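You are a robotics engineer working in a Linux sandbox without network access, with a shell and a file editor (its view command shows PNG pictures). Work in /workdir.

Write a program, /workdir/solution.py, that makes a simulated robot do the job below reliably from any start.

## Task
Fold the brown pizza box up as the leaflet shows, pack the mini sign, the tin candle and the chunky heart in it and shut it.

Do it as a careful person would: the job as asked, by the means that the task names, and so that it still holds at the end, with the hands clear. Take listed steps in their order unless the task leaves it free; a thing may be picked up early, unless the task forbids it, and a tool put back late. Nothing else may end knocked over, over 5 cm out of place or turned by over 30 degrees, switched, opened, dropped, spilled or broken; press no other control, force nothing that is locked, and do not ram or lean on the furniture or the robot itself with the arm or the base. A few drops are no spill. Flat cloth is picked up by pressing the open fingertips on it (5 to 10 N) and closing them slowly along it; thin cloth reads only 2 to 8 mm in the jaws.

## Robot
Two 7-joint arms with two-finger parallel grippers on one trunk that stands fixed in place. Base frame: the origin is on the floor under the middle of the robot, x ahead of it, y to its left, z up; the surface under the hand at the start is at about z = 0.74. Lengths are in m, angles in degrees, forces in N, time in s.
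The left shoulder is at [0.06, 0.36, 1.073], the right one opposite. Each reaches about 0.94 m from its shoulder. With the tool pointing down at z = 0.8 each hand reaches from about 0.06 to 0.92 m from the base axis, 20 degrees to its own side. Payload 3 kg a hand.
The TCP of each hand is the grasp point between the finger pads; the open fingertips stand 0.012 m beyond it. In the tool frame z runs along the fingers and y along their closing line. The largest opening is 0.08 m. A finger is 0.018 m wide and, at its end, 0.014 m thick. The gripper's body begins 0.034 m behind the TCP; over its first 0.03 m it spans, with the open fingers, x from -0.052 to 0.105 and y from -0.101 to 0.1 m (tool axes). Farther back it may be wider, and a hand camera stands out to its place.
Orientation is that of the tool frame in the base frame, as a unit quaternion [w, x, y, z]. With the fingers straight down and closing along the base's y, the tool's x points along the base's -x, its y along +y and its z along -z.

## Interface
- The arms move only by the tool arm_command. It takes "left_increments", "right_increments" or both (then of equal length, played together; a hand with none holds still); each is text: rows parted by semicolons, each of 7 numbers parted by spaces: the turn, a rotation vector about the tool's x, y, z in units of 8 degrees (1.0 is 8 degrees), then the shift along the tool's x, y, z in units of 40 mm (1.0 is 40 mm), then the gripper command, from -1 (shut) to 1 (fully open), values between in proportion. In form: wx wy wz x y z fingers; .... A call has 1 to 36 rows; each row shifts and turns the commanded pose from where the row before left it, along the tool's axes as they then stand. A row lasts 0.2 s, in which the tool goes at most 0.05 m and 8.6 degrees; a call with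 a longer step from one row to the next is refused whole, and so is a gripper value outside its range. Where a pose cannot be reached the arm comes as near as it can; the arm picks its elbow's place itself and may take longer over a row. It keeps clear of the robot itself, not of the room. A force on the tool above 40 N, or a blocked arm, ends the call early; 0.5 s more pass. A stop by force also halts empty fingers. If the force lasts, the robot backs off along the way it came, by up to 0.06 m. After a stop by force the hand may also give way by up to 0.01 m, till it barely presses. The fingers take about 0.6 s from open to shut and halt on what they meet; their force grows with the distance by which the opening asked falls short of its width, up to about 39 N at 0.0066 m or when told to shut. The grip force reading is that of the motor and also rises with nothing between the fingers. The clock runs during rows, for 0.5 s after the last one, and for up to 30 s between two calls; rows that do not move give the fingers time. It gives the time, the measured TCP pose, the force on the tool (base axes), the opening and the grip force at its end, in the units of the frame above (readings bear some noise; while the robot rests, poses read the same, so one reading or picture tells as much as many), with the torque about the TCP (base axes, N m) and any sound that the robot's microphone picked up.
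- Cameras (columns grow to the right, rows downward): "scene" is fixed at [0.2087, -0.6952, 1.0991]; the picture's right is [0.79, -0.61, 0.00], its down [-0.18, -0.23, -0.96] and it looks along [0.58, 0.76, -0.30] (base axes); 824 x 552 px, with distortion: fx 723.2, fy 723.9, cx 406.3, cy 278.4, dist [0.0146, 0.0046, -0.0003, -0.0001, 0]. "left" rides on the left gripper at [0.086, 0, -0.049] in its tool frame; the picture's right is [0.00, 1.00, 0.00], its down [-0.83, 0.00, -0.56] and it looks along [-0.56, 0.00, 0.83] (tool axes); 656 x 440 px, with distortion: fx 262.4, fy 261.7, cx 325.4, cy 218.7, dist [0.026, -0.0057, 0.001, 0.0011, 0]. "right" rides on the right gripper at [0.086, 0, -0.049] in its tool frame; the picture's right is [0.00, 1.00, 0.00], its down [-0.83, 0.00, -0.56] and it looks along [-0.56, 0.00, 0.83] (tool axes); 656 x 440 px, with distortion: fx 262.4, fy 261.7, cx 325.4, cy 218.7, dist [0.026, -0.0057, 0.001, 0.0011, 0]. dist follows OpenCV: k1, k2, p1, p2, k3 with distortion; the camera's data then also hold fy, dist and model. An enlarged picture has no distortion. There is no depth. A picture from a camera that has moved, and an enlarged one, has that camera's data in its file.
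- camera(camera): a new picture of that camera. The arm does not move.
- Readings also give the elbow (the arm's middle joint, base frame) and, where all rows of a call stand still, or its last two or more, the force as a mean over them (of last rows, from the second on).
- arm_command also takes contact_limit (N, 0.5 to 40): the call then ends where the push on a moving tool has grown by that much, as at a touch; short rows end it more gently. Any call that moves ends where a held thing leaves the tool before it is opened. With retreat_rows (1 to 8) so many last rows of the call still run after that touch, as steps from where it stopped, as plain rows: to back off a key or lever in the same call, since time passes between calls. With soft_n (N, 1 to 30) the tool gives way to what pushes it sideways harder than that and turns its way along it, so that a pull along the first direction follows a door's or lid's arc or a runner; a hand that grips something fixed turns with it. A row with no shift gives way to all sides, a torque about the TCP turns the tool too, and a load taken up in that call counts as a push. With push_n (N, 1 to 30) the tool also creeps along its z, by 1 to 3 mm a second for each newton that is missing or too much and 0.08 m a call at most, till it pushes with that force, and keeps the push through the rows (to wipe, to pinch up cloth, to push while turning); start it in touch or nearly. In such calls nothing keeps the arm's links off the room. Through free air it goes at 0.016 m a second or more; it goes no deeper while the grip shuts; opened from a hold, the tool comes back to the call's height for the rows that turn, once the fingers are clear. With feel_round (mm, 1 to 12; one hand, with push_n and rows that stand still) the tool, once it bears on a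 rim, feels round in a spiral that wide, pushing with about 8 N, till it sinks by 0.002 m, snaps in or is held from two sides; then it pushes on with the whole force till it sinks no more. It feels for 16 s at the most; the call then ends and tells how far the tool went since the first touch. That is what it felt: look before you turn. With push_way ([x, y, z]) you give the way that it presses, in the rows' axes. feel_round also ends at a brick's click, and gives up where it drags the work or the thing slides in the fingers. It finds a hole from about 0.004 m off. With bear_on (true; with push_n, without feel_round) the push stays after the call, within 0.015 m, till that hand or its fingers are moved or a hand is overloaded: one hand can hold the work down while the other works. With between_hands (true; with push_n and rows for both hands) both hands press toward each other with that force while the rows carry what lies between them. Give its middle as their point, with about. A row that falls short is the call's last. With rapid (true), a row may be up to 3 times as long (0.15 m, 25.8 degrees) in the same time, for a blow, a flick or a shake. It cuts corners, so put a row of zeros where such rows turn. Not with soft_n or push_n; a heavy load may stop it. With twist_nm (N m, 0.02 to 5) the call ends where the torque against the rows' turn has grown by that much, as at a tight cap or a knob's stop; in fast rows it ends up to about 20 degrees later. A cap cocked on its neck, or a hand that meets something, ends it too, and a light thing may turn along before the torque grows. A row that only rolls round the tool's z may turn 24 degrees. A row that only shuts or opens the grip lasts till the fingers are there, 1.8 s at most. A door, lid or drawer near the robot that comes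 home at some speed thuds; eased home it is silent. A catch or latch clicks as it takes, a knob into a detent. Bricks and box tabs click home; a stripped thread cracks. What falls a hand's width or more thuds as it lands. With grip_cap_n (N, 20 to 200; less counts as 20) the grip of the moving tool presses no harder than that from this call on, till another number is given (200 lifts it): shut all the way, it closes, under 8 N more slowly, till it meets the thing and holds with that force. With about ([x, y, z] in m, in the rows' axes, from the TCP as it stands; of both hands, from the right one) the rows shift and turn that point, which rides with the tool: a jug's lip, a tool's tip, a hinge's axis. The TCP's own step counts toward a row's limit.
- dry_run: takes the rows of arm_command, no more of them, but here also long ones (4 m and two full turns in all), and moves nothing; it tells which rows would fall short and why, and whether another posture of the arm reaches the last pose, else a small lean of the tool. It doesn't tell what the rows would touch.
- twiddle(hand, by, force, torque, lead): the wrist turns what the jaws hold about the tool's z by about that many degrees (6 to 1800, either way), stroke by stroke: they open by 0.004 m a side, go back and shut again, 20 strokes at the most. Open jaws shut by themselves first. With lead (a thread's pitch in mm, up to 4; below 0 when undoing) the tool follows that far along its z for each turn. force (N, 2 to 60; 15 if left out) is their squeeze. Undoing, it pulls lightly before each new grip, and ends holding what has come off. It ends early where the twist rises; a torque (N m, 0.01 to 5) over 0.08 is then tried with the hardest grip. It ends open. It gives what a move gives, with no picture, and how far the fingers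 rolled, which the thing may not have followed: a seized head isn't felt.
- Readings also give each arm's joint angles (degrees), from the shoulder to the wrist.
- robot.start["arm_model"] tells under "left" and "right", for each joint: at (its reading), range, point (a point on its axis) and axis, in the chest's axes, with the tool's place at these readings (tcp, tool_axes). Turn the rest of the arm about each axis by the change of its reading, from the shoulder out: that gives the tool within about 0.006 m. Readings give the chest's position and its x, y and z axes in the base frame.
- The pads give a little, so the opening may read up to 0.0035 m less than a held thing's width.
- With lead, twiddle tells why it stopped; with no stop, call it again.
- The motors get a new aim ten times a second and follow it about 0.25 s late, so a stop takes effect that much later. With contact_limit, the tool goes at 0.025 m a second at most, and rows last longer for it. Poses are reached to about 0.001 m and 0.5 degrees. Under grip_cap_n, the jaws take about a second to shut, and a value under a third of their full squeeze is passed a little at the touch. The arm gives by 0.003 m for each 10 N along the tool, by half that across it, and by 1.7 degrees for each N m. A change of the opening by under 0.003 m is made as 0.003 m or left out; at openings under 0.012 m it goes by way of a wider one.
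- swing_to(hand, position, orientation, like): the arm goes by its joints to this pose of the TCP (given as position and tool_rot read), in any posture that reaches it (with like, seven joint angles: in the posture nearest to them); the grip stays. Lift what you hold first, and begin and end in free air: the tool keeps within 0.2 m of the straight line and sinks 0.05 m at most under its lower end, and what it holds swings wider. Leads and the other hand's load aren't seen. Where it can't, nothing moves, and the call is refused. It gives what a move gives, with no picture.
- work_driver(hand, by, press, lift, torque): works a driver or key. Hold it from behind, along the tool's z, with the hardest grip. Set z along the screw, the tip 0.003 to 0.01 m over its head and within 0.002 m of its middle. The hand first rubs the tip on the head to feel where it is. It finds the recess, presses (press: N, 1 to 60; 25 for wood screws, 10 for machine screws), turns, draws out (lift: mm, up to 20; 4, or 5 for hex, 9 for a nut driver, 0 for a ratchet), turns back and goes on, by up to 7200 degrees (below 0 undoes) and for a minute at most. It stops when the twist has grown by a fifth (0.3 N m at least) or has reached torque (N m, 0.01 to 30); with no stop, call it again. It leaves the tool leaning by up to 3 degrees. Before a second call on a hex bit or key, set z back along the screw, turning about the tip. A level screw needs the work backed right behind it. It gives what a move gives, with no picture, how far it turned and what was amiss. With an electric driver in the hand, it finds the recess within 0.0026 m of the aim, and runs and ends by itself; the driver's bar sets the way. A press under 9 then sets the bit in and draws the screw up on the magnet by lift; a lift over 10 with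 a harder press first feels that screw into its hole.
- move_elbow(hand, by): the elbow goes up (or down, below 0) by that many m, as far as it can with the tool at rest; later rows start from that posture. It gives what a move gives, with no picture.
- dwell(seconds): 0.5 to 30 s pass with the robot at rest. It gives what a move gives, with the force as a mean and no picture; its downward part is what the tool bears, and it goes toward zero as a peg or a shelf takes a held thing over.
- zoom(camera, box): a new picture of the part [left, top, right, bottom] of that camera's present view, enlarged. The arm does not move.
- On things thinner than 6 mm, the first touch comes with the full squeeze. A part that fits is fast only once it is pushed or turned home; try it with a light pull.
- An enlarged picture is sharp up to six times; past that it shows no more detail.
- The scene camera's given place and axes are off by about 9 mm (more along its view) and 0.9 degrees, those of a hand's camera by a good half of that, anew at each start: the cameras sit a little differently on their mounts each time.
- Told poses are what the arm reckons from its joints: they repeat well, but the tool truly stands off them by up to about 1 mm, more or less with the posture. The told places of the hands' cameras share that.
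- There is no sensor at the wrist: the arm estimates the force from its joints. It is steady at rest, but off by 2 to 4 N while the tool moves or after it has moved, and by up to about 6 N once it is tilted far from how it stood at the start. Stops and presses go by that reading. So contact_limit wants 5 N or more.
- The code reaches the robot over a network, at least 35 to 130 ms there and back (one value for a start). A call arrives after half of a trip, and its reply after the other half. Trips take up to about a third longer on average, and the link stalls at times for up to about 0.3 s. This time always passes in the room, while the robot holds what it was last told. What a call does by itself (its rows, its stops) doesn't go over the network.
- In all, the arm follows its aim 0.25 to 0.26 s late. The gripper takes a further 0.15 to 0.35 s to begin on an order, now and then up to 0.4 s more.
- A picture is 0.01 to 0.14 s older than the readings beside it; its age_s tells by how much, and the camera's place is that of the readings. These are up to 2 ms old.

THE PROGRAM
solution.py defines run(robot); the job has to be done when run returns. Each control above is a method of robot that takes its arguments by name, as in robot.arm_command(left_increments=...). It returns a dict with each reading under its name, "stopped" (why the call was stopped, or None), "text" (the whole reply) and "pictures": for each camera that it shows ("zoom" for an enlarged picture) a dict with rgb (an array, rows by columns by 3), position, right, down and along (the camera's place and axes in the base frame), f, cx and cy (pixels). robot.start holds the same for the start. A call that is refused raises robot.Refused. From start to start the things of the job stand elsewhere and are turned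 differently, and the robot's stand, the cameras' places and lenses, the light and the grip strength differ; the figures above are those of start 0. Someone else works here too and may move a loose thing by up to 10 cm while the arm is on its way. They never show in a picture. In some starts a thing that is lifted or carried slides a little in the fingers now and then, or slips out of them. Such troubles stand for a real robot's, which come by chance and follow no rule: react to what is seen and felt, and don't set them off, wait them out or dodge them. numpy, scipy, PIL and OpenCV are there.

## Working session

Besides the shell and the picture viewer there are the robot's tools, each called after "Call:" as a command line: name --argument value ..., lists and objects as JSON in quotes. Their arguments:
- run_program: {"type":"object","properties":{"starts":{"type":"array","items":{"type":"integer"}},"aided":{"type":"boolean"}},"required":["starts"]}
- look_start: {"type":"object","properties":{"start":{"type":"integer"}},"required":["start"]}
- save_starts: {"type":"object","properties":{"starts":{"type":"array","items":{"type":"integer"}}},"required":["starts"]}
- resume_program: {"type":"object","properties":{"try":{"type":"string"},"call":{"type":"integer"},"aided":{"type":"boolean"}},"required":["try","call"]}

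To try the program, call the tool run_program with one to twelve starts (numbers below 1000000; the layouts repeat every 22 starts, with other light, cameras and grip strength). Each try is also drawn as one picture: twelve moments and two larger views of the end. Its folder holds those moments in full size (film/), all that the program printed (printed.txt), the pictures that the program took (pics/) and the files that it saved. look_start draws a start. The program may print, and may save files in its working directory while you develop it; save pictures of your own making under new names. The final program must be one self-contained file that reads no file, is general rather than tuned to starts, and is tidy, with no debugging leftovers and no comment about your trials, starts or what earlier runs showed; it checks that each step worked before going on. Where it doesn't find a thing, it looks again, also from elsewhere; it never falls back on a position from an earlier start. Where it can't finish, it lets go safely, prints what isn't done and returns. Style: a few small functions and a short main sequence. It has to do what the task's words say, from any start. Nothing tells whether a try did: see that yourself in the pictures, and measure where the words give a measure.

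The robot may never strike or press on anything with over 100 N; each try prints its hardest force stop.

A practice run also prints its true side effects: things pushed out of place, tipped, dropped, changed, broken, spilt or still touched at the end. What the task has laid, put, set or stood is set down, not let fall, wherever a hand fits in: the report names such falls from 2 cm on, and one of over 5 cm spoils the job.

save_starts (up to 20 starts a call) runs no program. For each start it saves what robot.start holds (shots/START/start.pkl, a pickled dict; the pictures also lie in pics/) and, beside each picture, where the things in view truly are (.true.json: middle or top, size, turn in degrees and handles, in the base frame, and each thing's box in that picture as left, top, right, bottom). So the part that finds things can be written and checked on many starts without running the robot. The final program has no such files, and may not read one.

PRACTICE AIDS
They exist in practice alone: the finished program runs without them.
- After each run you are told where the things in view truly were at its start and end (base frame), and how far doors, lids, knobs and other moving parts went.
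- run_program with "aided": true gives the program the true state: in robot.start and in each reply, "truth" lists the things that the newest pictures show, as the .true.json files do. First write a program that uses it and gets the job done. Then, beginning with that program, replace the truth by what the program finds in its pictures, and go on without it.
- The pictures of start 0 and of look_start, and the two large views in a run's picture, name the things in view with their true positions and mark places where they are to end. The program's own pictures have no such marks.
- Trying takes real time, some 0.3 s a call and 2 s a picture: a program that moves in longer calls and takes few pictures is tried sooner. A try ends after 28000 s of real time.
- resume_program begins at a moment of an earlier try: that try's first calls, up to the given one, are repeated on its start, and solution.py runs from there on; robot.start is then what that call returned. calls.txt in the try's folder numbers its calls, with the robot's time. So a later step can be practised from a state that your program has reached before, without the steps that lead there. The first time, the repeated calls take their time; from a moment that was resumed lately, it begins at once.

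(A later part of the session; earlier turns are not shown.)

```bash
cd /workdir && sed -n 1,420p solution.py
```

```text
"""Fold the pizza box, pack the sign, the candle and the heart in it, and shut it.

Lengths are in mm and angles in degrees. The box's frame lies on the table under the middle of its
base, with x toward the far side wall and y toward the front wall.
"""
import re
from collections import defaultdict
from contextlib import suppress
from itertools import product

import cv2
import numpy as np
from numpy.linalg import norm
from scipy import ndimage
from scipy.optimize import least_squares
from scipy.spatial.distance import cdist
from scipy.spatial.transform import Rotation

TOP = 740.0
STILL = (None, None, None)


class Stopped(Exception):
    """A move did not go as planned; the step may be tried again."""


class Unfinished(Exception):
    """The job cannot be carried on."""


# ------------------------------------------------------------------ geometry

def vec(*a):
    return np.array(a, float)


def sin(a):
    return np.sin(np.radians(a))


def cos(a):
    return np.cos(np.radians(a))


def turn(x, y, z):
    return Rotation.from_rotvec(np.radians([x, y, z])).as_matrix()


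def attitude(heading, lean_x=0, lean_y=0):
    """The tool pointing down, its camera toward `heading`, its wrist leaning toward +x and +y."""
    return turn(-lean_y, lean_x, 0) @ turn(0, 0, heading) @ turn(180, 0, 0)


class Frame:
    """A level frame on the table."""

    def __init__(self, x, y, yaw):
        self.o, self.yaw, self.R = vec(x, y, TOP), yaw, turn(0, 0, yaw)

    def at(self, x, y, z=0):
        return self.o + self.R @ vec(x, y, z)

    def local(self, p):
        return (p - self.o) @ self.R

    def sub(self, x, y, yaw):
        return Frame(*self.at(x, y)[:2], self.yaw + yaw)

    def toward(self, other, share):
        return Frame(*(self.o + share * (other.o - self.o))[:2], self.yaw + share * (other.yaw - self.yaw))

    def tool(self, x, y, z, heading, lean=(0, 0), width=80, point=(0, 0, 12)):
        """The hand's pose (position, attitude, opening) that puts `point` of the tool at x, y, z."""
        R = self.R @ attitude(heading, *lean)
        return self.at(x, y, z) - R @ vec(*point), R, width


ROOM = Frame(0, 0, 0)


def rect(x0, x1, y0, y1):
    return [(x0, y0), (x1, y0), (x1, y1), (x0, y1)]


def mirrored(*half):
    return [*half, *[(-x, y) for x, y in half[::-1]]]


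def side_panels(name, s):
    def flip(*outline):
        return [(x * s, y) for x, y in outline]
    side = name + ' side'
    return {side: ('base', (86.6 * s, 0), (s, 0), flip(*rect(86.6, 134.6, -88.2, 88.2))),
            name + ' front ear': (side, (0, 88.2), (0, 1), flip((90, 88.2), (133, 88.2), (133, 127.5), (122.5, 147), (90, 147))),
            name + ' back ear': (side, (0, -88.2), (0, -1), flip((90, -88.2), (133, -88.2), (133, -123), (122.5, -143), (90, -143))),
            name + ' wing': ('lid', (82 * s, 0), (s, 0), flip((82, -305), (122.3, -290), (122.3, -192), (112.5, -173), (99, -157), (82, -145)))}


# The blank's panels: the parent, a point of the crease, the way outward from it, and the outline when flat.
PANELS = {'base': (None, None, None, rect(-86.6, 86.6, -91.5, 91.5)),
          'front wall': ('base', (0, 91.5), (0, 1), rect(-85, 85, 91.5, 139.7)),
          'wall top': ('front wall', (0, 139.7), (0, 1), rect(-83.5, 83.5, 139.7, 146.4)),
          'inner wall': ('wall top', (0, 146.4), (0, 1), mirrored((83.5, 146.4), (81.5, 191.5), (65, 191.5), (63, 194.5), (33, 194.5), (31, 191.5))),
          'back wall': ('base', (0, -91.5), (0, -1), rect(-85, 85, -139.7, -91.5)),
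          'lid': ('back wall', (0, -139.7), (0, -1), rect(-82, 82, -312.5, -139.7)),
          'flap': ('lid', (0, -312.5), (0, -1), mirrored((76, -312.5), (65.5, -351.7))),
          **side_panels('far', 1), **side_panels('near', -1)}


def folded(name, angles):
    """The turn and shift that take a panel from the flat blank to its place at these crease angles."""
    parent, point, out, _ = PANELS[name]
    if parent is None:
        return np.eye(3), np.zeros(3)
    R, o = turn(*(angles.get(name, 0) * vec(out[1], -out[0], 0))), vec(*point, 1.5)
    Rp, tp = folded(parent, angles)
    return Rp @ R, Rp @ (o - R @ o) + tp


def carried(name, angles, x, y):
    """Where a point of a panel's outer face comes to be."""
    R, t = folded(name, angles)
    return R @ vec(x, y, 0) + t


class Box(Frame):
    """Where the box is, and how far its creases are bent."""

    def __init__(self, x, y, yaw, angles=()):
        super().__init__(x, y, yaw)
        self.angles = dict(angles)

    def moved(self, frame):
        return Box(*frame.o[:2], frame.yaw, self.angles)

    def bent(self, angles):
        return Box(*self.o[:2], self.yaw, {**self.angles, **angles})

    def panel(self, name, points):
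        R, t = folded(name, self.angles)
        return (points @ R.T + t) @ self.R.T + self.o

    def outlines(self):
        return [self.panel(name, np.c_[outline, np.zeros(len(outline))]) for name, (*_, outline) in PANELS.items()]

    def faces(self):
        """Each panel's outline as it is seen from above: on its inner face when flat, on its outer face when upright."""
        for name, (*_, outline) in PANELS.items():
            yield name, np.c_[outline, np.full(len(outline), np.clip(4 * folded(name, self.angles)[0][2, 2], 0, 3))]


def along_outline(outline, step):
    """Points all round a polygon, and the side that each lies on."""
    sides = np.roll(outline, -1, 0) - outline
    counts = np.maximum(norm(sides, axis=1) // step, 1).astype(int)
    points = [corner + side * (np.arange(n)[:, None] + 0.5) / n for corner, side, n in zip(outline, sides, counts)]
    return np.concatenate(points), np.repeat(sides, counts, 0)


# ------------------------------------------------------------------ moving

class Hand:
    """One arm. It keeps track of the commanded pose (p, R, w), which the rows are relative to."""

    def __init__(self, robot, name):
        self.robot, self.name, self.side = robot, name, 1 if name == 'left' else -1
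        self.shoulder, self.mount = vec(60, 360 * self.side, 1073), np.zeros(7)
        self.reply, self.way_out, self.other, self.clicks = robot.start, np.zeros(3), None, 0
        self.w = self.width
        self.sync()

    def read(self, key):
        return np.array(self.reply[self.name + '_' + key])

    @property
    def width(self):
        return float(self.read('width')) * 1000

    def pose(self):
        return self.read('position') * 1000, Rotation.from_quat(self.read('tool_rot')[[1, 2, 3, 0]]).as_matrix()

    def point(self, x=0, y=0, z=12):
        p, R = self.pose()
        return p + R @ vec(x, y, z)

    def sync(self):
        (self.p, self.R), self.crept = self.pose(), False

    def angles(self, R):
        """The heading, as the wrist's range has it, and the lean of an attitude."""
        up = -R[:, 2]
        lean = np.degrees(up[:2] / np.sinc(np.arccos(np.clip(up[2], -1, 1)) / np.pi))
        x = turn(lean[1], -lean[0], 0) @ R[:, 0]
        low = -70 * self.side
        return vec((np.degrees(np.arctan2(x[1], x[0])) - low) % 360 + low, *lean)

    def path(self, way, step=40, swing=7.5):
        """One pose for each row on the way through the given ones, in which None keeps a part as it is."""
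        poses = [(self.p, self.R, self.w)]
        for goal in way:
            p, R, w = (old if new is None else new for old, new in zip(poses[-1], goal))
            p0, a0, a = poses[-1][0], self.angles(poses[-1][1]), self.angles(R)
            n = max(1, int(np.ceil(max(norm(p - p0) / step, norm(a - a0) / swing) - 1e-6)))
            poses += [(p0 + t * (p - p0), attitude(*(a0 + t * (a - a0))), w) for t in np.arange(1, n + 1) / n]
        return poses[1:]

    def rows(self, poses):
        rows = []
        for p, R, w in poses:
            spin = np.degrees(Rotation.from_matrix(self.R.T @ R).as_rotvec())
            rows.append(' '.join('%.5f' % v for v in (*spin / 8, *(p - self.p) @ self.R / 40, np.clip(w / 40 - 1, -1, 1))))
            self.p, self.R, self.w = p, R, w
        return ';'.join(rows)

    def go(self, *way, step=40, swing=7.5, push=None, **options):
        if push is not None:
            options.update(push_n=float(norm(push)), push_way=list(push @ self.R / norm(push)))
        return play({self: self.path(way, step, swing)}, **options)

    def can(self, *way):
        """Whether the arm could go through these poses."""
        state = self.p, self.R, self.w
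        rows = self.rows(self.path(way, 150, 30))
        self.p, self.R, self.w = state
        try:
            return self.name + ' hand would fall short' not in self.robot.dry_run(**{self.name + '_increments': rows})
        except self.robot.Refused:
            return False

    def swing(self, p, R, joints):
        """Go to a pose by the joints, in the posture that is nearest to these angles."""
        with suppress(self.robot.Refused):
            quaternion = np.roll(Rotation.from_matrix(R).as_quat(), 1)
            self.reply = self.other.reply = self.robot.swing_to(hand=self.name, position=list(p / 1000), orientation=list(quaternion), like=list(joints))
            self.sync()

    def shift(self, d, w=None, **options):
        return self.go((self.p + d, None, w), **options)

    def jaws(self, w):
        self.go((None, None, w), *[STILL] * 4)

    def press(self, force, **options):
        self.go(*[STILL] * 4, push=vec(0, 0, -force), **options)

    def touch(self, depth=9):
        """Sink slowly until the fingers meet something."""
        if not self.shift(vec(0, 0, -depth), step=0.5, contact_limit=6):
            raise Stopped('nothing was felt under the %s hand' % self.name)

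    def above(self, height):
        """The pose at least this high over the present one, and nearer the shoulder if the arm is stretched."""
        out = (self.p - self.shoulder)[:2]
        return vec(*self.shoulder[:2] + out * min(1, 740 / norm(out)), max(self.p[2], TOP + height)), None, None

    def enter(self, pose, height=70, aside=60):
        """Come to the pose from above and from the hand's own side."""
        p, R, w = pose
        z = max(p[2] + 15, TOP + height)
        self.go((vec(*self.p[:2], max(self.p[2], z)), None, None), (vec(p[0], p[1] + aside * self.side, z), R, w), (vec(*p[:2], z), R, w), pose)

    def leave(self, d, w=None):
        """Go clear of what the hand bears on."""
        self.go((self.p + d, None, w), STILL, step=25)
        self.sync()


def play(paths, **options):
    """Send hands along their paths, together. True if a touch that was asked for ended the move."""
    count, first = max(map(len, paths.values())), next(iter(paths))
    for i in range(0, count, 36):
        rows = {hand.name + '_increments': hand.rows((path + path[-1:] * count)[i:min(i + 36, count)]) for hand, path in paths.items()}
        first.reply = first.other.reply = reply = first.robot.arm_command(**rows, **options)
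        first.clicks += sum(line.count('click') for line in reply['text'].splitlines() if 'heard' in line)
        trouble = reply['stopped']
        for hand in paths:
            hand.crept = hand.crept or 'push_n' in options
            if not hand.crept and norm(hand.pose()[0] - hand.p) > 6 + norm(hand.read('wrist_force')):
                trouble = trouble or 'the %s hand fell short' % hand.name
        if trouble:
            for hand in (first, first.other):
                if hand in paths or not hand.crept:
                    hand.sync()
            # Card that only leaned on open fingers counts as held, too; that it has left them does no harm.
            if any('(%s hand): the held thing' % hand.name in trouble and hand.w > 0 for hand in (first, first.other)):
                row = i + int(re.search(r'row (\d+)', trouble)[1])
                return play({hand: hand.path(path[min(row, len(path)) - 1:]) for hand, path in paths.items()}, **options)
            if reply['stopped'] and 'contact_limit' in options:
                return True
            raise Stopped(trouble)
    return False


# ------------------------------------------------------------------ seeing

XS, YS = np.arange(330, 1150, 4.0), np.arange(-680, 640, 4.0)


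class View:
    """A hand camera's picture, its colours measured against the table's grey.

    `mount` holds the camera's errors: a turn, a shift, and by how many pixels colours bleed."""

    def __init__(self, picture, mount):
        self.mount = mount
        self.eye, self.axes = vec(*picture['position']) * 1000, np.array([picture[k] for k in ('right', 'down', 'along')])
        self.f, self.c = vec(picture['f'], picture['fy']), vec(picture['cx'], picture['cy'])
        K = vec([self.f[0], 0, self.c[0]], [0, self.f[1], self.c[1]], [0, 0, 1])
        rgb = cv2.GaussianBlur(cv2.undistort(picture['rgb'], K, vec(*picture['dist'])).astype(np.float32) + 1, (0, 0), 0.8)
        sample = self.plan(rgb, np.arange(540, 920, 4), np.arange(-440, 400, 4), 0).reshape(-1, 3)
        sample = sample[sample.min(1) > 50] if (sample.min(1) > 50).any() else rgb.reshape(-1, 3)
        warmth = sample[:, 0] / sample[:, 2]
        self.rgb = rgb / np.median(sample[warmth < np.percentile(warmth, 10) + 0.1], 0)
        red, green, blue = np.moveaxis(self.rgb, 2, 0)
        light, self.warmth = self.rgb.mean(2), red - blue
        self.brown = np.clip(self.warmth / light / 0.15 - 0.7, 0, 1) * (red < 1.8 * green)
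        # These two are above 1 on what is red or white, and below it on the table and the card.
        self.red = (red - 2 * green + blue) / light / 0.3
        self.white = light / 1.13 * np.clip(2 - self.warmth / light / 0.11, 0, 1)

    def pixel(self, P):
        q = (P - self.eye) @ self.axes.T @ turn(*self.mount[:3]) + self.mount[3:6]
        return q[..., :2] / np.maximum(q[..., 2:], 1) * self.f + self.c

    def ground(self, uv):
        """Where the rays through these pixels meet the table's plane."""
        back = turn(*self.mount[:3]).T @ self.axes
        eye = self.eye - self.mount[3:6] @ back
        ray = np.concatenate([(uv - self.c) / self.f, np.ones_like(uv[..., :1])], -1) @ back
        return eye + ray * (TOP - eye[2]) / np.minimum(ray[..., 2:], -0.01)

    @staticmethod
    def read(image, uv):
        """The image at these pixels; NaN at its rim and where the open fingers are."""
        values = cv2.remap(image.astype(np.float32), uv.astype(np.float32), None, cv2.INTER_LINEAR)
        u, v = abs(uv[..., 0] / image.shape[1] - 0.5), uv[..., 1] / image.shape[0]
        values[(u > 0.475) | (v < 0.03) | (v > np.interp(u, (0.12, 0.13, 0.25, 0.475), (0.97, 0.64, 0.64, 0.9)))] = np.nan
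        return values

    def plan(self, image, xs, ys, z):
        """The image as a map of the level z above the table."""
        return self.read(image, self.pixel(grid(xs, ys, [TOP + z])[:, :, 0]))

    def card(self, table):
        """For each pixel, from -1 to 1, whether it shows card. Beyond the table's edge, the floor is a redder, paler brown."""
        uv = grid(*map(np.arange, self.brown.shape))[..., ::-1].astype(float)
        over_table = table.holds(self.ground(uv))
        tone = cv2.blur((self.rgb[..., 1] - self.rgb[..., 2]) / np.maximum(self.warmth, 0.01) + 0.17 * self.warmth / self.rgb.mean(2), (5, 5))
        usual = np.median(np.r_[tone[over_table & (self.brown > 0.9)], 0.64])
        likely = np.where(over_table, 1, np.clip((tone - usual) / 0.025 + 1.3, -1, 1))
        return np.nan_to_num(self.read(self.brown * (1 + likely) - 1, uv))

    def hide(self, points):
        """Take no notice of the colours of the thing that these points span."""
        hidden = cv2.dilate(fill(self.brown.shape, [hull(np.clip(self.pixel(points), -2000, 2000))]), np.ones((13, 13))) > 0
        self.white[hidden] = self.brown[hidden] = np.nan

    def silhouette(self, box, panels=PANELS):
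        return fill(self.brown.shape, [self.pixel(box.panel(name, face)) for name, face in box.faces() if name in panels])


def grid(*axes):
    return np.stack(np.meshgrid(*axes, indexing='ij'), -1)


def hull(points):
    return cv2.convexHull(points.astype(np.float32))[:, 0]


def fill(shape, polygons):
    mask = np.zeros(shape, np.float32)
    for polygon in polygons:
        cv2.fillPoly(mask, [np.round(np.clip(polygon, -2000, 2000) * 16).astype(np.int32)], 1, shift=4)
    return mask


def cells(points):
    """Row and column of these places in a map over XS and YS."""
    return (points[..., :2] - (XS[0], YS[0])) / (XS[1] - XS[0])


def distances(polygons):
    """The map of how far each place is from these polygons."""
    free = 1 - fill((len(XS), len(YS)), [cells(polygon)[:, ::-1] for polygon in polygons])
    return cv2.distanceTransform(free.astype(np.uint8), cv2.DIST_L2, 5) * (XS[1] - XS[0])


def common(views, colour, xs, ys, z):
    """How much of a colour all the views that see a place find there."""
    return np.nan_to_num(np.fmin.reduce([view.plan(getattr(view, colour), xs, ys, z) for view in views]))


def above(plan, level):
    return np.clip((plan - level) / 0.12 + 0.5, 0, 1)


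def match(plan, xs, ys, shape, yaws, rim, shadow=(), rim_weight=1):
    """The frame in which a shape best matches a map, and how much it stands out from its rim (0 to 1).

    What the shape covers when shifted by `shadow` may look like it or not."""
    cell, best = xs[1] - xs[0], []
    half, width = int((norm(np.concatenate(shape), axis=1).max() + 3 * rim) / cell), int(rim / cell) * 2 + 1
    plan = np.pad(plan, half)
    for yaw in yaws:
        polygons = [polygon @ turn(0, 0, yaw)[:2, :2].T for polygon in shape]
        shadows = [hull(np.r_[polygon, polygon + shadow]) for polygon in polygons if len(shadow)]
        inside, most = (fill((2 * half + 1,) * 2, [p[:, ::-1] / cell + half for p in some]) for some in (polygons, polygons + shadows))
        around = cv2.dilate(most, cv2.getStructuringElement(cv2.MORPH_ELLIPSE, (width, width))) - most
        _, score, _, (j, i) = cv2.minMaxLoc(cv2.matchTemplate(plan, inside / inside.sum() - rim_weight * around / around.sum(), cv2.TM_CCORR))
        best.append((score, xs[i], ys[j], yaw))
    score, *pose = max(best)
    return Frame(*pose), score


class Table:
    """The top's edges: the first long line in front of the flat blank, and two lines the top's width apart."""

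    WIDTH = 818

    def __init__(self, views, box):
```

```bash
cd /workdir && sed -n 420,900p solution.py
```

```text
    def __init__(self, views, box):
        maps = np.array([view.plan(view.rgb, XS, YS, 0) for view in views])
        maps[:, distances(box.outlines()) <= 12] = np.nan
        # The last two views look back over the edge, and are judged as one.
        across = self.lines(np.hstack(maps[-2:, :, abs(YS + 40) < 380])[None], 40) * (XS < box.at(0, -80)[0])
        if across.max() < 0.1:
            raise Stopped("the table's edge was not seen")
        self.near = np.average(XS, weights=across ** 2 * (abs(XS - XS[across >= max(0.1, across.max() / 2)].max() + 2) < 7))
        along = self.lines(maps[:, abs(XS - self.near - 200) < 185].swapaxes(1, 2), 10)
        rights = np.arange(YS[0], YS[-1] - self.WIDTH)
        both = np.interp(rights, YS, along) * np.interp(rights + self.WIDTH, YS, along)
        if both.max() < 0.02:
            raise Stopped("the table's sides were not seen")
        self.right, self.left = rights[both.argmax()] + vec(0, self.WIDTH)

    @staticmethod
    def lines(maps, least):
        """For each row of the maps, the change of colour across most of it, in the view that shows it best."""
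        steps = norm(maps[:, 2:] - maps[:, :-2], axis=-1)
        return np.pad(np.max([[np.percentile(row[row > 0], 35) if (row > 0).sum() > least else 0 for row in rows] for rows in steps], 0), 1)

    def holds(self, P, margin=0):
        return (P[..., 0] > self.near + margin) & (P[..., 1] > self.right + margin) & (P[..., 1] < self.left - margin)


def find_leaflet(views, box, table):
    """Points all over the front and the ends of the wedge that the leaflet forms as it leans back from its lower edge."""
    where = table.holds(grid(XS, YS), 10) & (abs(XS - table.near - 400) < 130)[:, None] & (distances(box.outlines()) > 4)
    printed = [np.maximum(above(view.plan(view.white, XS, YS, 5), 1), view.plan(view.brown, XS, YS, 5)) for view in views]
    foot, score = match(np.nan_to_num(np.fmin.reduce(printed)) * where, XS, YS, [vec(*rect(0, 24, -210, 210))], range(-30, 31, 2), 28, (400, 0))
    if score < 0.4:
        raise Stopped('the leaflet was not seen')
    return np.array([foot.at(x, y, z) for x in range(0, 136, 6) for y in range(-216, 217, 12) for z in range(2 * x * (abs(y) < 216), 2 * x + 1, 12)])


def find_box(views, angles, yaw):
    """Roughly where the box is, within a quarter turn of `yaw`, from the brown that is seen."""
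    footprint = [outline[:, :2] for outline in Box(0, 0, 0, angles).outlines() if outline[:, 2].max() < TOP + 70]
    frame, _ = match(common(views, 'brown', XS, YS, 3), XS, YS, footprint, yaw + np.arange(-90, 90, 3), 20)
    return Box(*frame.o[:2], frame.yaw, angles)


def guess_angles(views, box, table, expected):
    """Bend these creases and slide the box lengthwise, so that its silhouette best covers what looks like card."""
    evidence = [view.card(table) for view in views]

    def support(bent):
        surprise = sum(abs(bent.angles[crease] - angle) for crease, angle in expected.items())
        # Packed items that show speak against a lid over them.
        return sum((view.silhouette(bent) * e + view.silhouette(bent, ['lid']) * np.minimum(e, 0)).sum() for view, e in zip(views, evidence)) - 2 * surprise

    sprung, unchanged = ({crease: 0.55 * angle for crease, angle in expected.items()}, {crease: box.angles.get(crease, 0) for crease in expected})
    box = max([box.bent(angles).moved(box.sub(0, y, 0)) for angles in (expected, sprung, unchanged) for y in range(-36, 37, 12)], key=support)
    for crease in expected:
        box = max(box, *[box.bent({crease: angle}) for angle in range(0, 111, 10)], key=support)
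    return box


def edge_marks(view, box, reach):
    """Points on the box's silhouette, panel by panel, with where their edge is seen and the way across it."""
    mask, steps, marks = view.silhouette(box), np.arange(-reach - 2, reach + 2.1, 0.5), []
    for name, face in box.faces():
        points, sides = along_outline(face, 5)
        uv = view.pixel(box.panel(name, points))
        along = view.pixel(box.panel(name, points + 0.01 * sides)) - uv
        across = along[:, ::-1] * (1, -1) / (norm(along, axis=1, keepdims=True) + 1e-9)
        cover = view.read(mask, uv[:, None] + across[:, None] * vec(-4, -2, 2, 4)[:, None])
        across *= np.where(cover[:, :1] > 0.5, 1, -1)
        warmth, brown = (view.read(image, uv[:, None] + across[:, None] * steps[:, None]) for image in (view.warmth, view.brown))
        fall = np.nan_to_num((warmth[:, :-8] - warmth[:, 8:]) * (brown[:, :-8] - brown[:, 8:] > 0.4))
        weights = np.fmax(-np.diff(warmth), 0) ** 2 * (abs(np.arange(len(steps) - 1) - fall.argmax(1)[:, None] - 3.5) < 5)
        seen = uv + across * (weights @ (steps[1:] - 0.25) / (weights.sum(1) + 1e-9))[:, None]
        keep = (abs(cover @ (1, 1, -1, -1)) == 2) & np.isfinite(warmth).all(1) & (fall.max(1) > 0.1)
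        if keep.any():
            marks.append((view, name, points[keep], seen[keep], across[keep]))
    return marks


def fit_box(views, box, creases=(), mounts=(), share=0.7):
    """Fit the box's place, these creases and these camera mounts to the edges seen. None unless this share of them agrees."""
    x = start = vec(*box.o[:2], box.yaw, *[box.angles[crease] for crease in creases], *np.ravel(mounts))
    spread = vec(20, 20, 5, *[4] * len(creases), *[0.5, 0.5, 0.5, 5, 5, 7, 1] * len(mounts))

    def state(x):
        for mount, value in zip(mounts, x[3 + len(creases):].reshape(-1, 7)):
            mount[:] = value
        return Box(*x[:3], {**box.angles, **dict(zip(creases, x[3:]))})

    def misses(x):
        now = state(x)
        return np.concatenate([[], *[((view.pixel(now.panel(name, points)) - seen) * across).sum(1) + view.mount[6]
                                     for view, name, points, seen, across in marks]])

    for reach in (14, 10, 6, 6):
        marks = [mark for view in views for mark in edge_marks(view, state(x), reach)]
        x = least_squares(lambda x: np.r_[np.arctan(misses(x) * 4 / reach) * reach / 4, (x - start) / spread], x, x_scale=spread, max_nfev=8).x
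    agree = abs(misses(x)) < 2
    return state(x) if agree.sum() > max(70, share * len(agree)) else None


class Item:
    """A thing to pack. It is gripped across its own y axis, and looks the same when turned by `period`."""

    def __init__(self, name, colour, outline, height, width, period, spot):
        self.name, self.colour, self.outline, self.height = name, colour, np.array(outline), height
        self.width, self.period, self.spot, self.frame = width, period, spot, None

    def points(self, frame):
        rim = along_outline(self.outline, 8)[0]
        return np.c_[np.tile(rim, (2, 1)), np.repeat((self.height - 12, self.height), len(rim))] @ frame.R.T + frame.o

    def gone(self, views):
        """Whether bare table shows where the item was."""
        top = np.array([[self.frame.at(*p, self.height) for p in along_outline(0.7 * self.outline, 4)[0]]])
        own, brown = (vec(*[view.read(getattr(view, colour), view.pixel(top)).mean() for view in views]) for colour in (self.colour, 'brown'))
        return ((own < 1) & (brown < 0.2)).any() and not (own > 1).any()

    def best_match(self, views, xs, ys, yaws, flank=()):
        """Where the item's top matches best, be it in light or in shade; None if it is not clearly seen."""
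        lettering = np.ones((int(2.5 / (xs[1] - xs[0])) * 2 + 1,) * 2)
        plan = cv2.morphologyEx(common(views, self.colour, xs, ys, self.height), cv2.MORPH_CLOSE, lettering)
        matches = [match(above(plan, level), xs, ys, [self.outline], yaws, 10, flank, 2) for level in (0.7, 0.85, 1, 1.12)]
        frame, score = max(matches, key=lambda found: found[1])
        return frame if score > 0.64 else None

    def find(self, views, table):
        """Look for the item all over the table; True if it is seen."""
        xs, ys = np.arange(table.near - 20, table.near + 530, 2.5), np.arange(table.right - 20, table.left + 20, 2.5)
        frame = self.best_match(views, xs, ys, range(0, self.period, 6))
        if frame:
            self.frame = frame
            self.sight(min(views, key=lambda view: norm(view.eye - frame.o)), 70)
        return bool(frame)

    def sight(self, view, around=150):
        """Place the item exactly from one close view, in which its flanks show too; True if it is seen."""
        frame = self.frame
        for reach, cell in ((around, 2), (60, 0.7)):
            xs, ys = (np.arange(-reach, reach, cell) + frame.o[i] for i in (0, 1))
            yaws = range(0, self.period, 6) if cell > 1 else frame.yaw + np.arange(-6, 6.1, 1.5) * (self.period > 1)
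            frame = self.best_match([view], xs, ys, yaws, (view.eye - frame.o)[:2] * self.height / (view.eye[2] - TOP))
            if not frame:
                return False
        self.frame = frame
        return True

    def patch(self, views, box):
        """What shows of the item in or beside the box, however it lies: its points at the height where the views agree best."""
        xs, ys = (np.arange(-110, 110, 2.0) + self.frame.o[i] for i in (0, 1))
        patches = []
        for z in range(16, 66, 3):
            points = grid(xs, ys, [TOP + z])[:, :, 0]
            level = np.where(abs(box.local(points)[..., :2]).max(2) < 84, 0.7, 1)
            labels, count = ndimage.label(ndimage.binary_closing(common(views, self.colour, xs, ys, z) > level, iterations=2))
            patches += [points[labels == label] for label in range(1, count + 1) if 100 < (labels == label).sum() < 1500]
        return max(patches, key=lambda points: len(points) * (200 + points[0, 2] - TOP), default=None)


def things_to_pack():
    """The items, each with its place in the box and the heading of the hand that sets it there."""
    a = np.arange(0, 360, 10)
    heart = np.c_[28 * sin(a) ** 3, 1.76 * (2.5 + 13 * cos(a) - 5 * cos(2 * a) - 2 * cos(3 * a) - cos(4 * a))]
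    return [Item('mini sign', 'white', rect(-45, 45, -25, 25), 22, 49.3, 180, (-28, 19, 270)),
            Item('tin candle', 'white', 25.5 * np.c_[cos(a), sin(a)], 32, 52.7, 1, (42, 25, 360)),
            Item('chunky heart', 'red', heart, 20, 48.8, 360, (26, -47, 90))]


# ------------------------------------------------------------------ keeping track

# Where the left and the right hand look from: x, y, height of the fingertips, heading.
OVER_TABLE = (((520, 200, 280, 180), (520, -240, 280, 180)), ((690, 340, 280, 90), (690, -390, 280, 270)))
OVER_BLANK = (((10, 150, 230, 90), (10, -300, 230, 270)),)
OVER_TRAY = (((0, 90, 240, 90), (-150, -160, 250, 180)),)
OVER_STATION = (((-70, 20, 240, 180), (170, -30, 240, 360)),)
# With the elbows out, the wrists keep clear of each other when the hands work side by side.
ELBOWS_UP, ELBOWS_OUT = (-14, 12, 11, 113, -2, 55, -92), (-70, 38, 78, 112, -42, 66, -84)
# With the elbow level, a hand close to its shoulder can lean toward it.
ELBOW_LEVEL = (-74, 72, 95, 105, -70, 90, -58)


class Job:
    """The hands, and what is known of the table and the things on it."""

    def __init__(self, robot):
        self.robot = robot
        self.hands = self.left, self.right = Hand(robot, 'left'), Hand(robot, 'right')
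        self.left.other, self.right.other = self.right, self.left
        self.items, self.packed, self.locked = things_to_pack(), [], {}
        self.box = self.table = self.leaflet = self.station = None
        self.stances = OVER_BLANK

    def view(self, hand):
        view = View(self.robot.camera(camera=hand.name)['pictures'][hand.name], hand.mount)
        if self.leaflet is not None:
            view.hide(self.leaflet)
        return view

    def views(self, frame, stances, aside=0):
        """Pictures from these stances; with `aside`, from so much higher and farther out."""
        views = []
        for pair in stances:
            ways = {}
            for hand, (x, y, z, heading) in zip(self.hands, pair):
                ways[hand] = hand.path([hand.above(z + aside), frame.tool(x, y + aside * hand.side, z + aside, heading)])
            with suppress(Stopped):
                play(ways)
            views += [self.view(hand) for hand in self.hands]
        return views

    def find_blank(self, views):
        """The flat blank, which also shows how the cameras sit. Only a close fit of its edges tells which way round it lies."""
        mounts = [hand.mount for hand in self.hands]
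        for yaw in (0, 180):
            box = fit_box(views, find_box(views, {}, yaw), mounts=mounts, share=0.88)
            if box:
                return box
            for mount in mounts:
                mount[:] = 0

    def survey(self):
        """Find the blank, the table, the leaflet and the items."""
        for aside in (0, 40, -40, 80):
            views = self.views(ROOM, OVER_TABLE, aside)
            self.box = self.find_blank(views)
            with suppress(Stopped):
                if self.box:
                    self.table = Table(views, self.box)
                    self.leaflet = find_leaflet(views, self.box, self.table)
                    break
        else:
            raise Unfinished('the blank, the table and the leaflet were not all found')
        for view in views:
            view.hide(self.leaflet)
        for item in self.items:
            self.search(item, views)

    def search(self, item, views=()):
        """Find the item in these views, or else in new ones."""
        for aside in (0, -70, 60, -120, None):
            if views and any(item.find(some, self.table) for some in (views, *zip(views))):
                return
            if aside is not None:
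                views = self.views(ROOM, OVER_TABLE, aside if self.stances is OVER_BLANK else abs(aside))
        raise Unfinished('the %s was not found' % item.name)

    def look(self, expected):
        """See where the box is now and how it is bent, given the creases that should have changed. Check on the items."""
        for aside in (0, 70, 130):
            views = self.views(self.box, self.stances, aside)
            seen = (self.measure(views, self.box, expected)
                    or self.measure(views, find_box(views, self.box.bent(expected).angles, self.box.yaw), expected))
            if seen:
                self.box = seen
                for item in self.items:
                    if item not in self.packed and item.gone(views):
                        self.search(item, views)
                return
        raise Unfinished('the box was not recognised')

    def measure(self, views, place, expected):
        """The box as these views show it. The creases are judged a second time once its place is known well."""
        for _ in range(2):
            box = place and guess_angles(views, self.box.moved(place), self.table, expected)
            place = box and fit_box(views, box, [crease for crease in box.angles if crease not in self.locked])
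        return place

    def let_go(self):
        """Open what is gripped and take both hands off the work, the one that pushed first."""
        for hand in sorted(self.hands, key=lambda hand: -norm(hand.way_out)):
            with suppress(Stopped):
                if hand.w < 45 and hand.width > 1:
                    hand.jaws(80 if hand.w else min(80, hand.width + 25))
                if hand.way_out.any():
                    hand.leave(hand.way_out)
            with suppress(Stopped):
                hand.leave(vec(0, 0, max(0, TOP + 130 - hand.p[2])))
            hand.way_out = np.zeros(3)

    def stand_back(self, posture):
        """Wait high up, each hand on its own side."""
        goals = {hand: ROOM.tool(660, 30 + 400 * hand.side, 260, 180 - 90 * hand.side) for hand in self.hands}
        with suppress(Stopped):
            play({hand: hand.path([hand.above(260), goal]) for hand, goal in goals.items()})
        for hand, (p, R, _) in goals.items():
            if norm(hand.p - p) > 10 or abs(hand.read('joint angles') - posture)[:3].max() > 20:
                hand.swing(p, R, posture)


# ------------------------------------------------------------------ carrying

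# Where the card and the hands come near the table during the folding, in the box's frame.
WORKROOM = [rect(-150, 150, -305, 190), rect(0, 185, 35, 115), rect(0, 172, -300, -240), rect(-95, 95, 0, 205),
            rect(-33, 33, 0, 285), rect(-150, 135, -392, 0), rect(-30, 70, -425, 0)]
# The same while the blank is squared up.
PUSHROOM = [rect(-108, 108, 160, 190), rect(-148, 148, -256, -226)]


# The hand's body, camera and wrist as boxes in the tool's frame, drawn out upward over the last of its way down.
HAND = [((-30, -101, -190), (30, 101, -34)), ((-52, -30, -200), (105, 30, -50)), ((-50, -50, -380), (50, 50, -100))]


class Grip:
    """How a hand holds an item: its heading in the item's frame, and its lean about and across the closing line."""

    MARGIN = 6

    def __init__(self, hand, item, heading, pitch=0, roll=0):
        self.hand, self.item, self.heading, self.pitch, self.roll = hand, item, heading, pitch, roll
        self.opening, self.height, self.penalty = item.width + 22, max(9, item.height - 19), 3 * abs(pitch) + 6 * abs(roll)

    def pose(self, frame, z=0, width=None):
        z += self.height + 0.3 * abs(self.roll)
        return frame.sub(0, 0, self.heading).tool(0, 0, z, 0, (-self.pitch, self.roll), self.opening if width is None else width)

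    def holds(self):
        return self.hand.w == 0 and abs(self.hand.width - self.item.width) < 8

    def clearance(self, frame, obstacles):
        """How far the hand stays off the obstacles; zero if it is out of reach or would meet the table."""
        p, R, w = self.pose(frame)
        to_shoulder = (self.hand.shoulder - p) @ R + (0, 0, 210)
        boxes = vec(*HAND, ((-9, -w / 2 - 15, -34), (9, w / 2 + 15, 12)))
        if np.hypot(norm(to_shoulder[:2]) - 88, to_shoulder[2]) > 705 or p[2] + (boxes * R[2]).min(1).sum(1).min() < TOP + 2:
            return 0
        points = ((obstacles[obstacles[:, 2] > TOP + 7] - p) @ R)[:, None]
        return norm(points - np.clip(points, boxes[:, 0], boxes[:, 1]), axis=-1).min()

    def cost(self, obstacles):
        frame = self.item.frame
        room, twist = self.clearance(frame, obstacles), abs(self.hand.angles(self.pose(frame)[1])[0] - 180 + 60 * self.hand.side)
        if room < self.MARGIN or twist > 170:
            return np.inf
        return self.penalty + 500 / (min(room, 35) - self.MARGIN + 1) + twist / 20 + abs(frame.o[1] - self.hand.shoulder[1]) / 5


class Touch(Grip):
    """The shut fingertips just over the item's top, to slide it out of a place where it cannot be gripped."""

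    def __init__(self, hand, item, heading, pitch, roll):
        super().__init__(hand, item, heading, pitch, roll)
        self.opening, self.height, self.penalty = 0, item.height + 4 + 9 * sin(abs(pitch)), 250 + abs(pitch) + abs(roll)


class Snatch(Grip):
    """A grip across the patch that shows of a fallen item."""

    MARGIN = 1

    def __init__(self, hand, item, patch, heading, opening, depth):
        super().__init__(hand, item, heading)
        _, across, z = abs(item.frame.sub(0, 0, heading).local(patch)).max(0)
        self.opening, self.height = opening, max(12, z - depth)
        self.penalty = 8 * across - 2 * opening - 10 * depth if opening > 2 * across + 10 else np.inf

    def holds(self):
        return self.hand.w == 0 and self.hand.width > 15


def obstacles_to(job, item):
    card = [along_outline(outline, 8)[0] for outline in job.box.outlines()]
    return np.concatenate([job.leaflet, *card, *[other.points(other.frame) for other in job.items if other is not item]])


def gap(points, obstacles):
    """How far things on the table are from these points, seen from above."""
    return cdist(points[:, :2], obstacles[obstacles[:, 2] < TOP + 40, :2]).min()


def way_to(job, hand, pose, z):
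    """The way, at the height z, to above a pose, by a lane that is clear of both the leaflet and the lid."""
    (x, y, _), R, w = pose
    lane = job.table.near + 115
    return [(vec(*hand.p[:2], z), None, None), (vec(lane, hand.p[1], z), None, None), (vec(lane, y, z), R, w), (vec(x, y, z), R, w)]


def ways_to_take(job, item):
    grips = product(range(0, 360, 15 if item.period == 1 else 180), (0, -8, 8, -16, 16, -24, 24, 32, 40, 46), (0, 5, -5, 10, -10))
    touches = product(range(0, 360, 20), (0, -15, -28, 15, 30, 45, 60), (0, -20, 20))
    return [kind(hand, item, *stance) for kind, stances in ((Grip, grips), (Touch, touches)) for stance in stances for hand in job.hands]


def choose_grip(job, item, options):
    """The plainest of these that is within reach and clear of other things."""
    obstacles = obstacles_to(job, item)
    costs = vec(*[grip.cost(obstacles) for grip in options])
    for grip in [options[i] for i in costs.argsort()[:60] if costs[i] < np.inf]:
        pose = grip.pose(item.frame)
        if grip.hand.can(*way_to(job, grip.hand, pose, TOP + 260)[:3], (pose[0] - 100 * pose[1][:, 2], None, None), pose):
            return grip
    raise Unfinished('the %s is out of reach' % item.name)


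def sight(job, grip, frame):
    """Look at the item from just behind the grip; True if it is seen."""
    p, R, _ = grip.pose(frame)
    grip.hand.go((p - 100 * R[:, 2], R, 80))
    grip.item.frame = frame
    return grip.item.sight(job.view(grip.hand))


def clearest(job, item, shifts):
    """The first of these shifts of the item that keeps it on the table and well off other things."""
    obstacles = obstacles_to(job, item)

    def room(d):
        points = np.concatenate([item.points(item.frame) + share * d for share in np.linspace(0.2, 1, 9)])
        return min(20, gap(points, obstacles)) * job.table.holds(item.frame.o + d, 30)

    return max(shifts, key=room)


def slide_nearer(job, grip):
    """Press on the item's top and draw it toward the shoulder."""
    item, hand = grip.item, grip.hand
    inward = (hand.shoulder - item.frame.o) * (1, 1, 0)
    d = clearest(job, item, [turn(0, 0, bearing) @ inward * 55 / norm(inward) for bearing in (0, 15, -15, 30, -30, 45, -45, 60, -60)])
    hand.touch(12)
    hand.shift(vec(0, 0, -3.5))
    hand.shift(d, step=4, contact_limit=20)
    hand.leave(vec(0, 0, 30))
    sight(job, grip, Frame(*(item.frame.o + d)[:2], item.frame.yaw)) or job.search(item)


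def pick(job, item):
    """Take hold of the item, which may not be where it was seen last. Gives the grip."""
    confirmed = False
    for _ in range(9):
        job.stand_back(ELBOWS_UP)
        grip, known = choose_grip(job, item, ways_to_take(job, item)), item.frame
        hand = grip.hand
        hand.go(*way_to(job, hand, grip.pose(known), TOP + 260)[:3])
        # Against the leaflet, an item may not stand out from close by. It is then enough to find it twice in one place.
        if not (sight(job, grip, known) or confirmed):
            job.search(item)
            confirmed = norm(item.frame.o - known.o) < 8
            continue
        confirmed = False
        turned = (item.frame.yaw - known.yaw + item.period / 2) % item.period - item.period / 2
        item.frame = Frame(*item.frame.o[:2], known.yaw + turned)
        if norm(item.frame.o - known.o) < 15 and abs(turned) < 12:
            p, R, w = grip.pose(item.frame)
            hand.go((p - 40 * R[:, 2], R, w))
            if not hand.go((p, R, w), step=5, contact_limit=10):
                if isinstance(grip, Touch):
                    slide_nearer(job, grip)
                    continue
                hand.jaws(0)
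                if abs(hand.width - item.width) < 2.5:
                    return grip
                hand.jaws(80)
            hand.go((p - 100 * R[:, 2], R, 80))
    raise Unfinished('the %s could not be gripped' % item.name)


def lower(job, grip, frame, level):
    """Carry the item over what stands in its way and lower it until it touches. Gives how much too high that is."""
    hand, grip.roll = grip.hand, 0
    p, R, w = grip.pose(frame, level, 0)
    clear = 62 if job.box.angles else 42
    hand.go(*way_to(job, hand, (p, R, w), p[2] - level + clear), step=25, swing=6)
    if not grip.holds():
        raise Stopped('the %s has slipped' % grip.item.name)
    hand.go((p + vec(0, 0, 5), R, w), step=5, contact_limit=8) or hand.touch(45)
    return hand.pose()[0][2] - p[2]


def release(job, grip, frame, slack):
    """Let go of the item, and see where it is. One that was taken standing on its edge is laid flat with a finger."""
    hand, item = grip.hand, grip.item
    item.frame = frame
    hand.shift(vec(0, 0, 0.5))
    if hand.width < (item.height + item.width) / 2:
        hand.jaws(80)
        hand.shift(vec(0, 0, TOP + 38 - hand.point()[2]))
        hand.shift(clearest(job, item, [s * hand.R[:, 1] * (60, 60, 0) for s in (1, -1)]), step=5)
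    else:
        hand.jaws(hand.width + slack)
    hand.shift(-70 * hand.R[:, 2], step=20)
    sight(job, grip, frame) or job.search(item)
```

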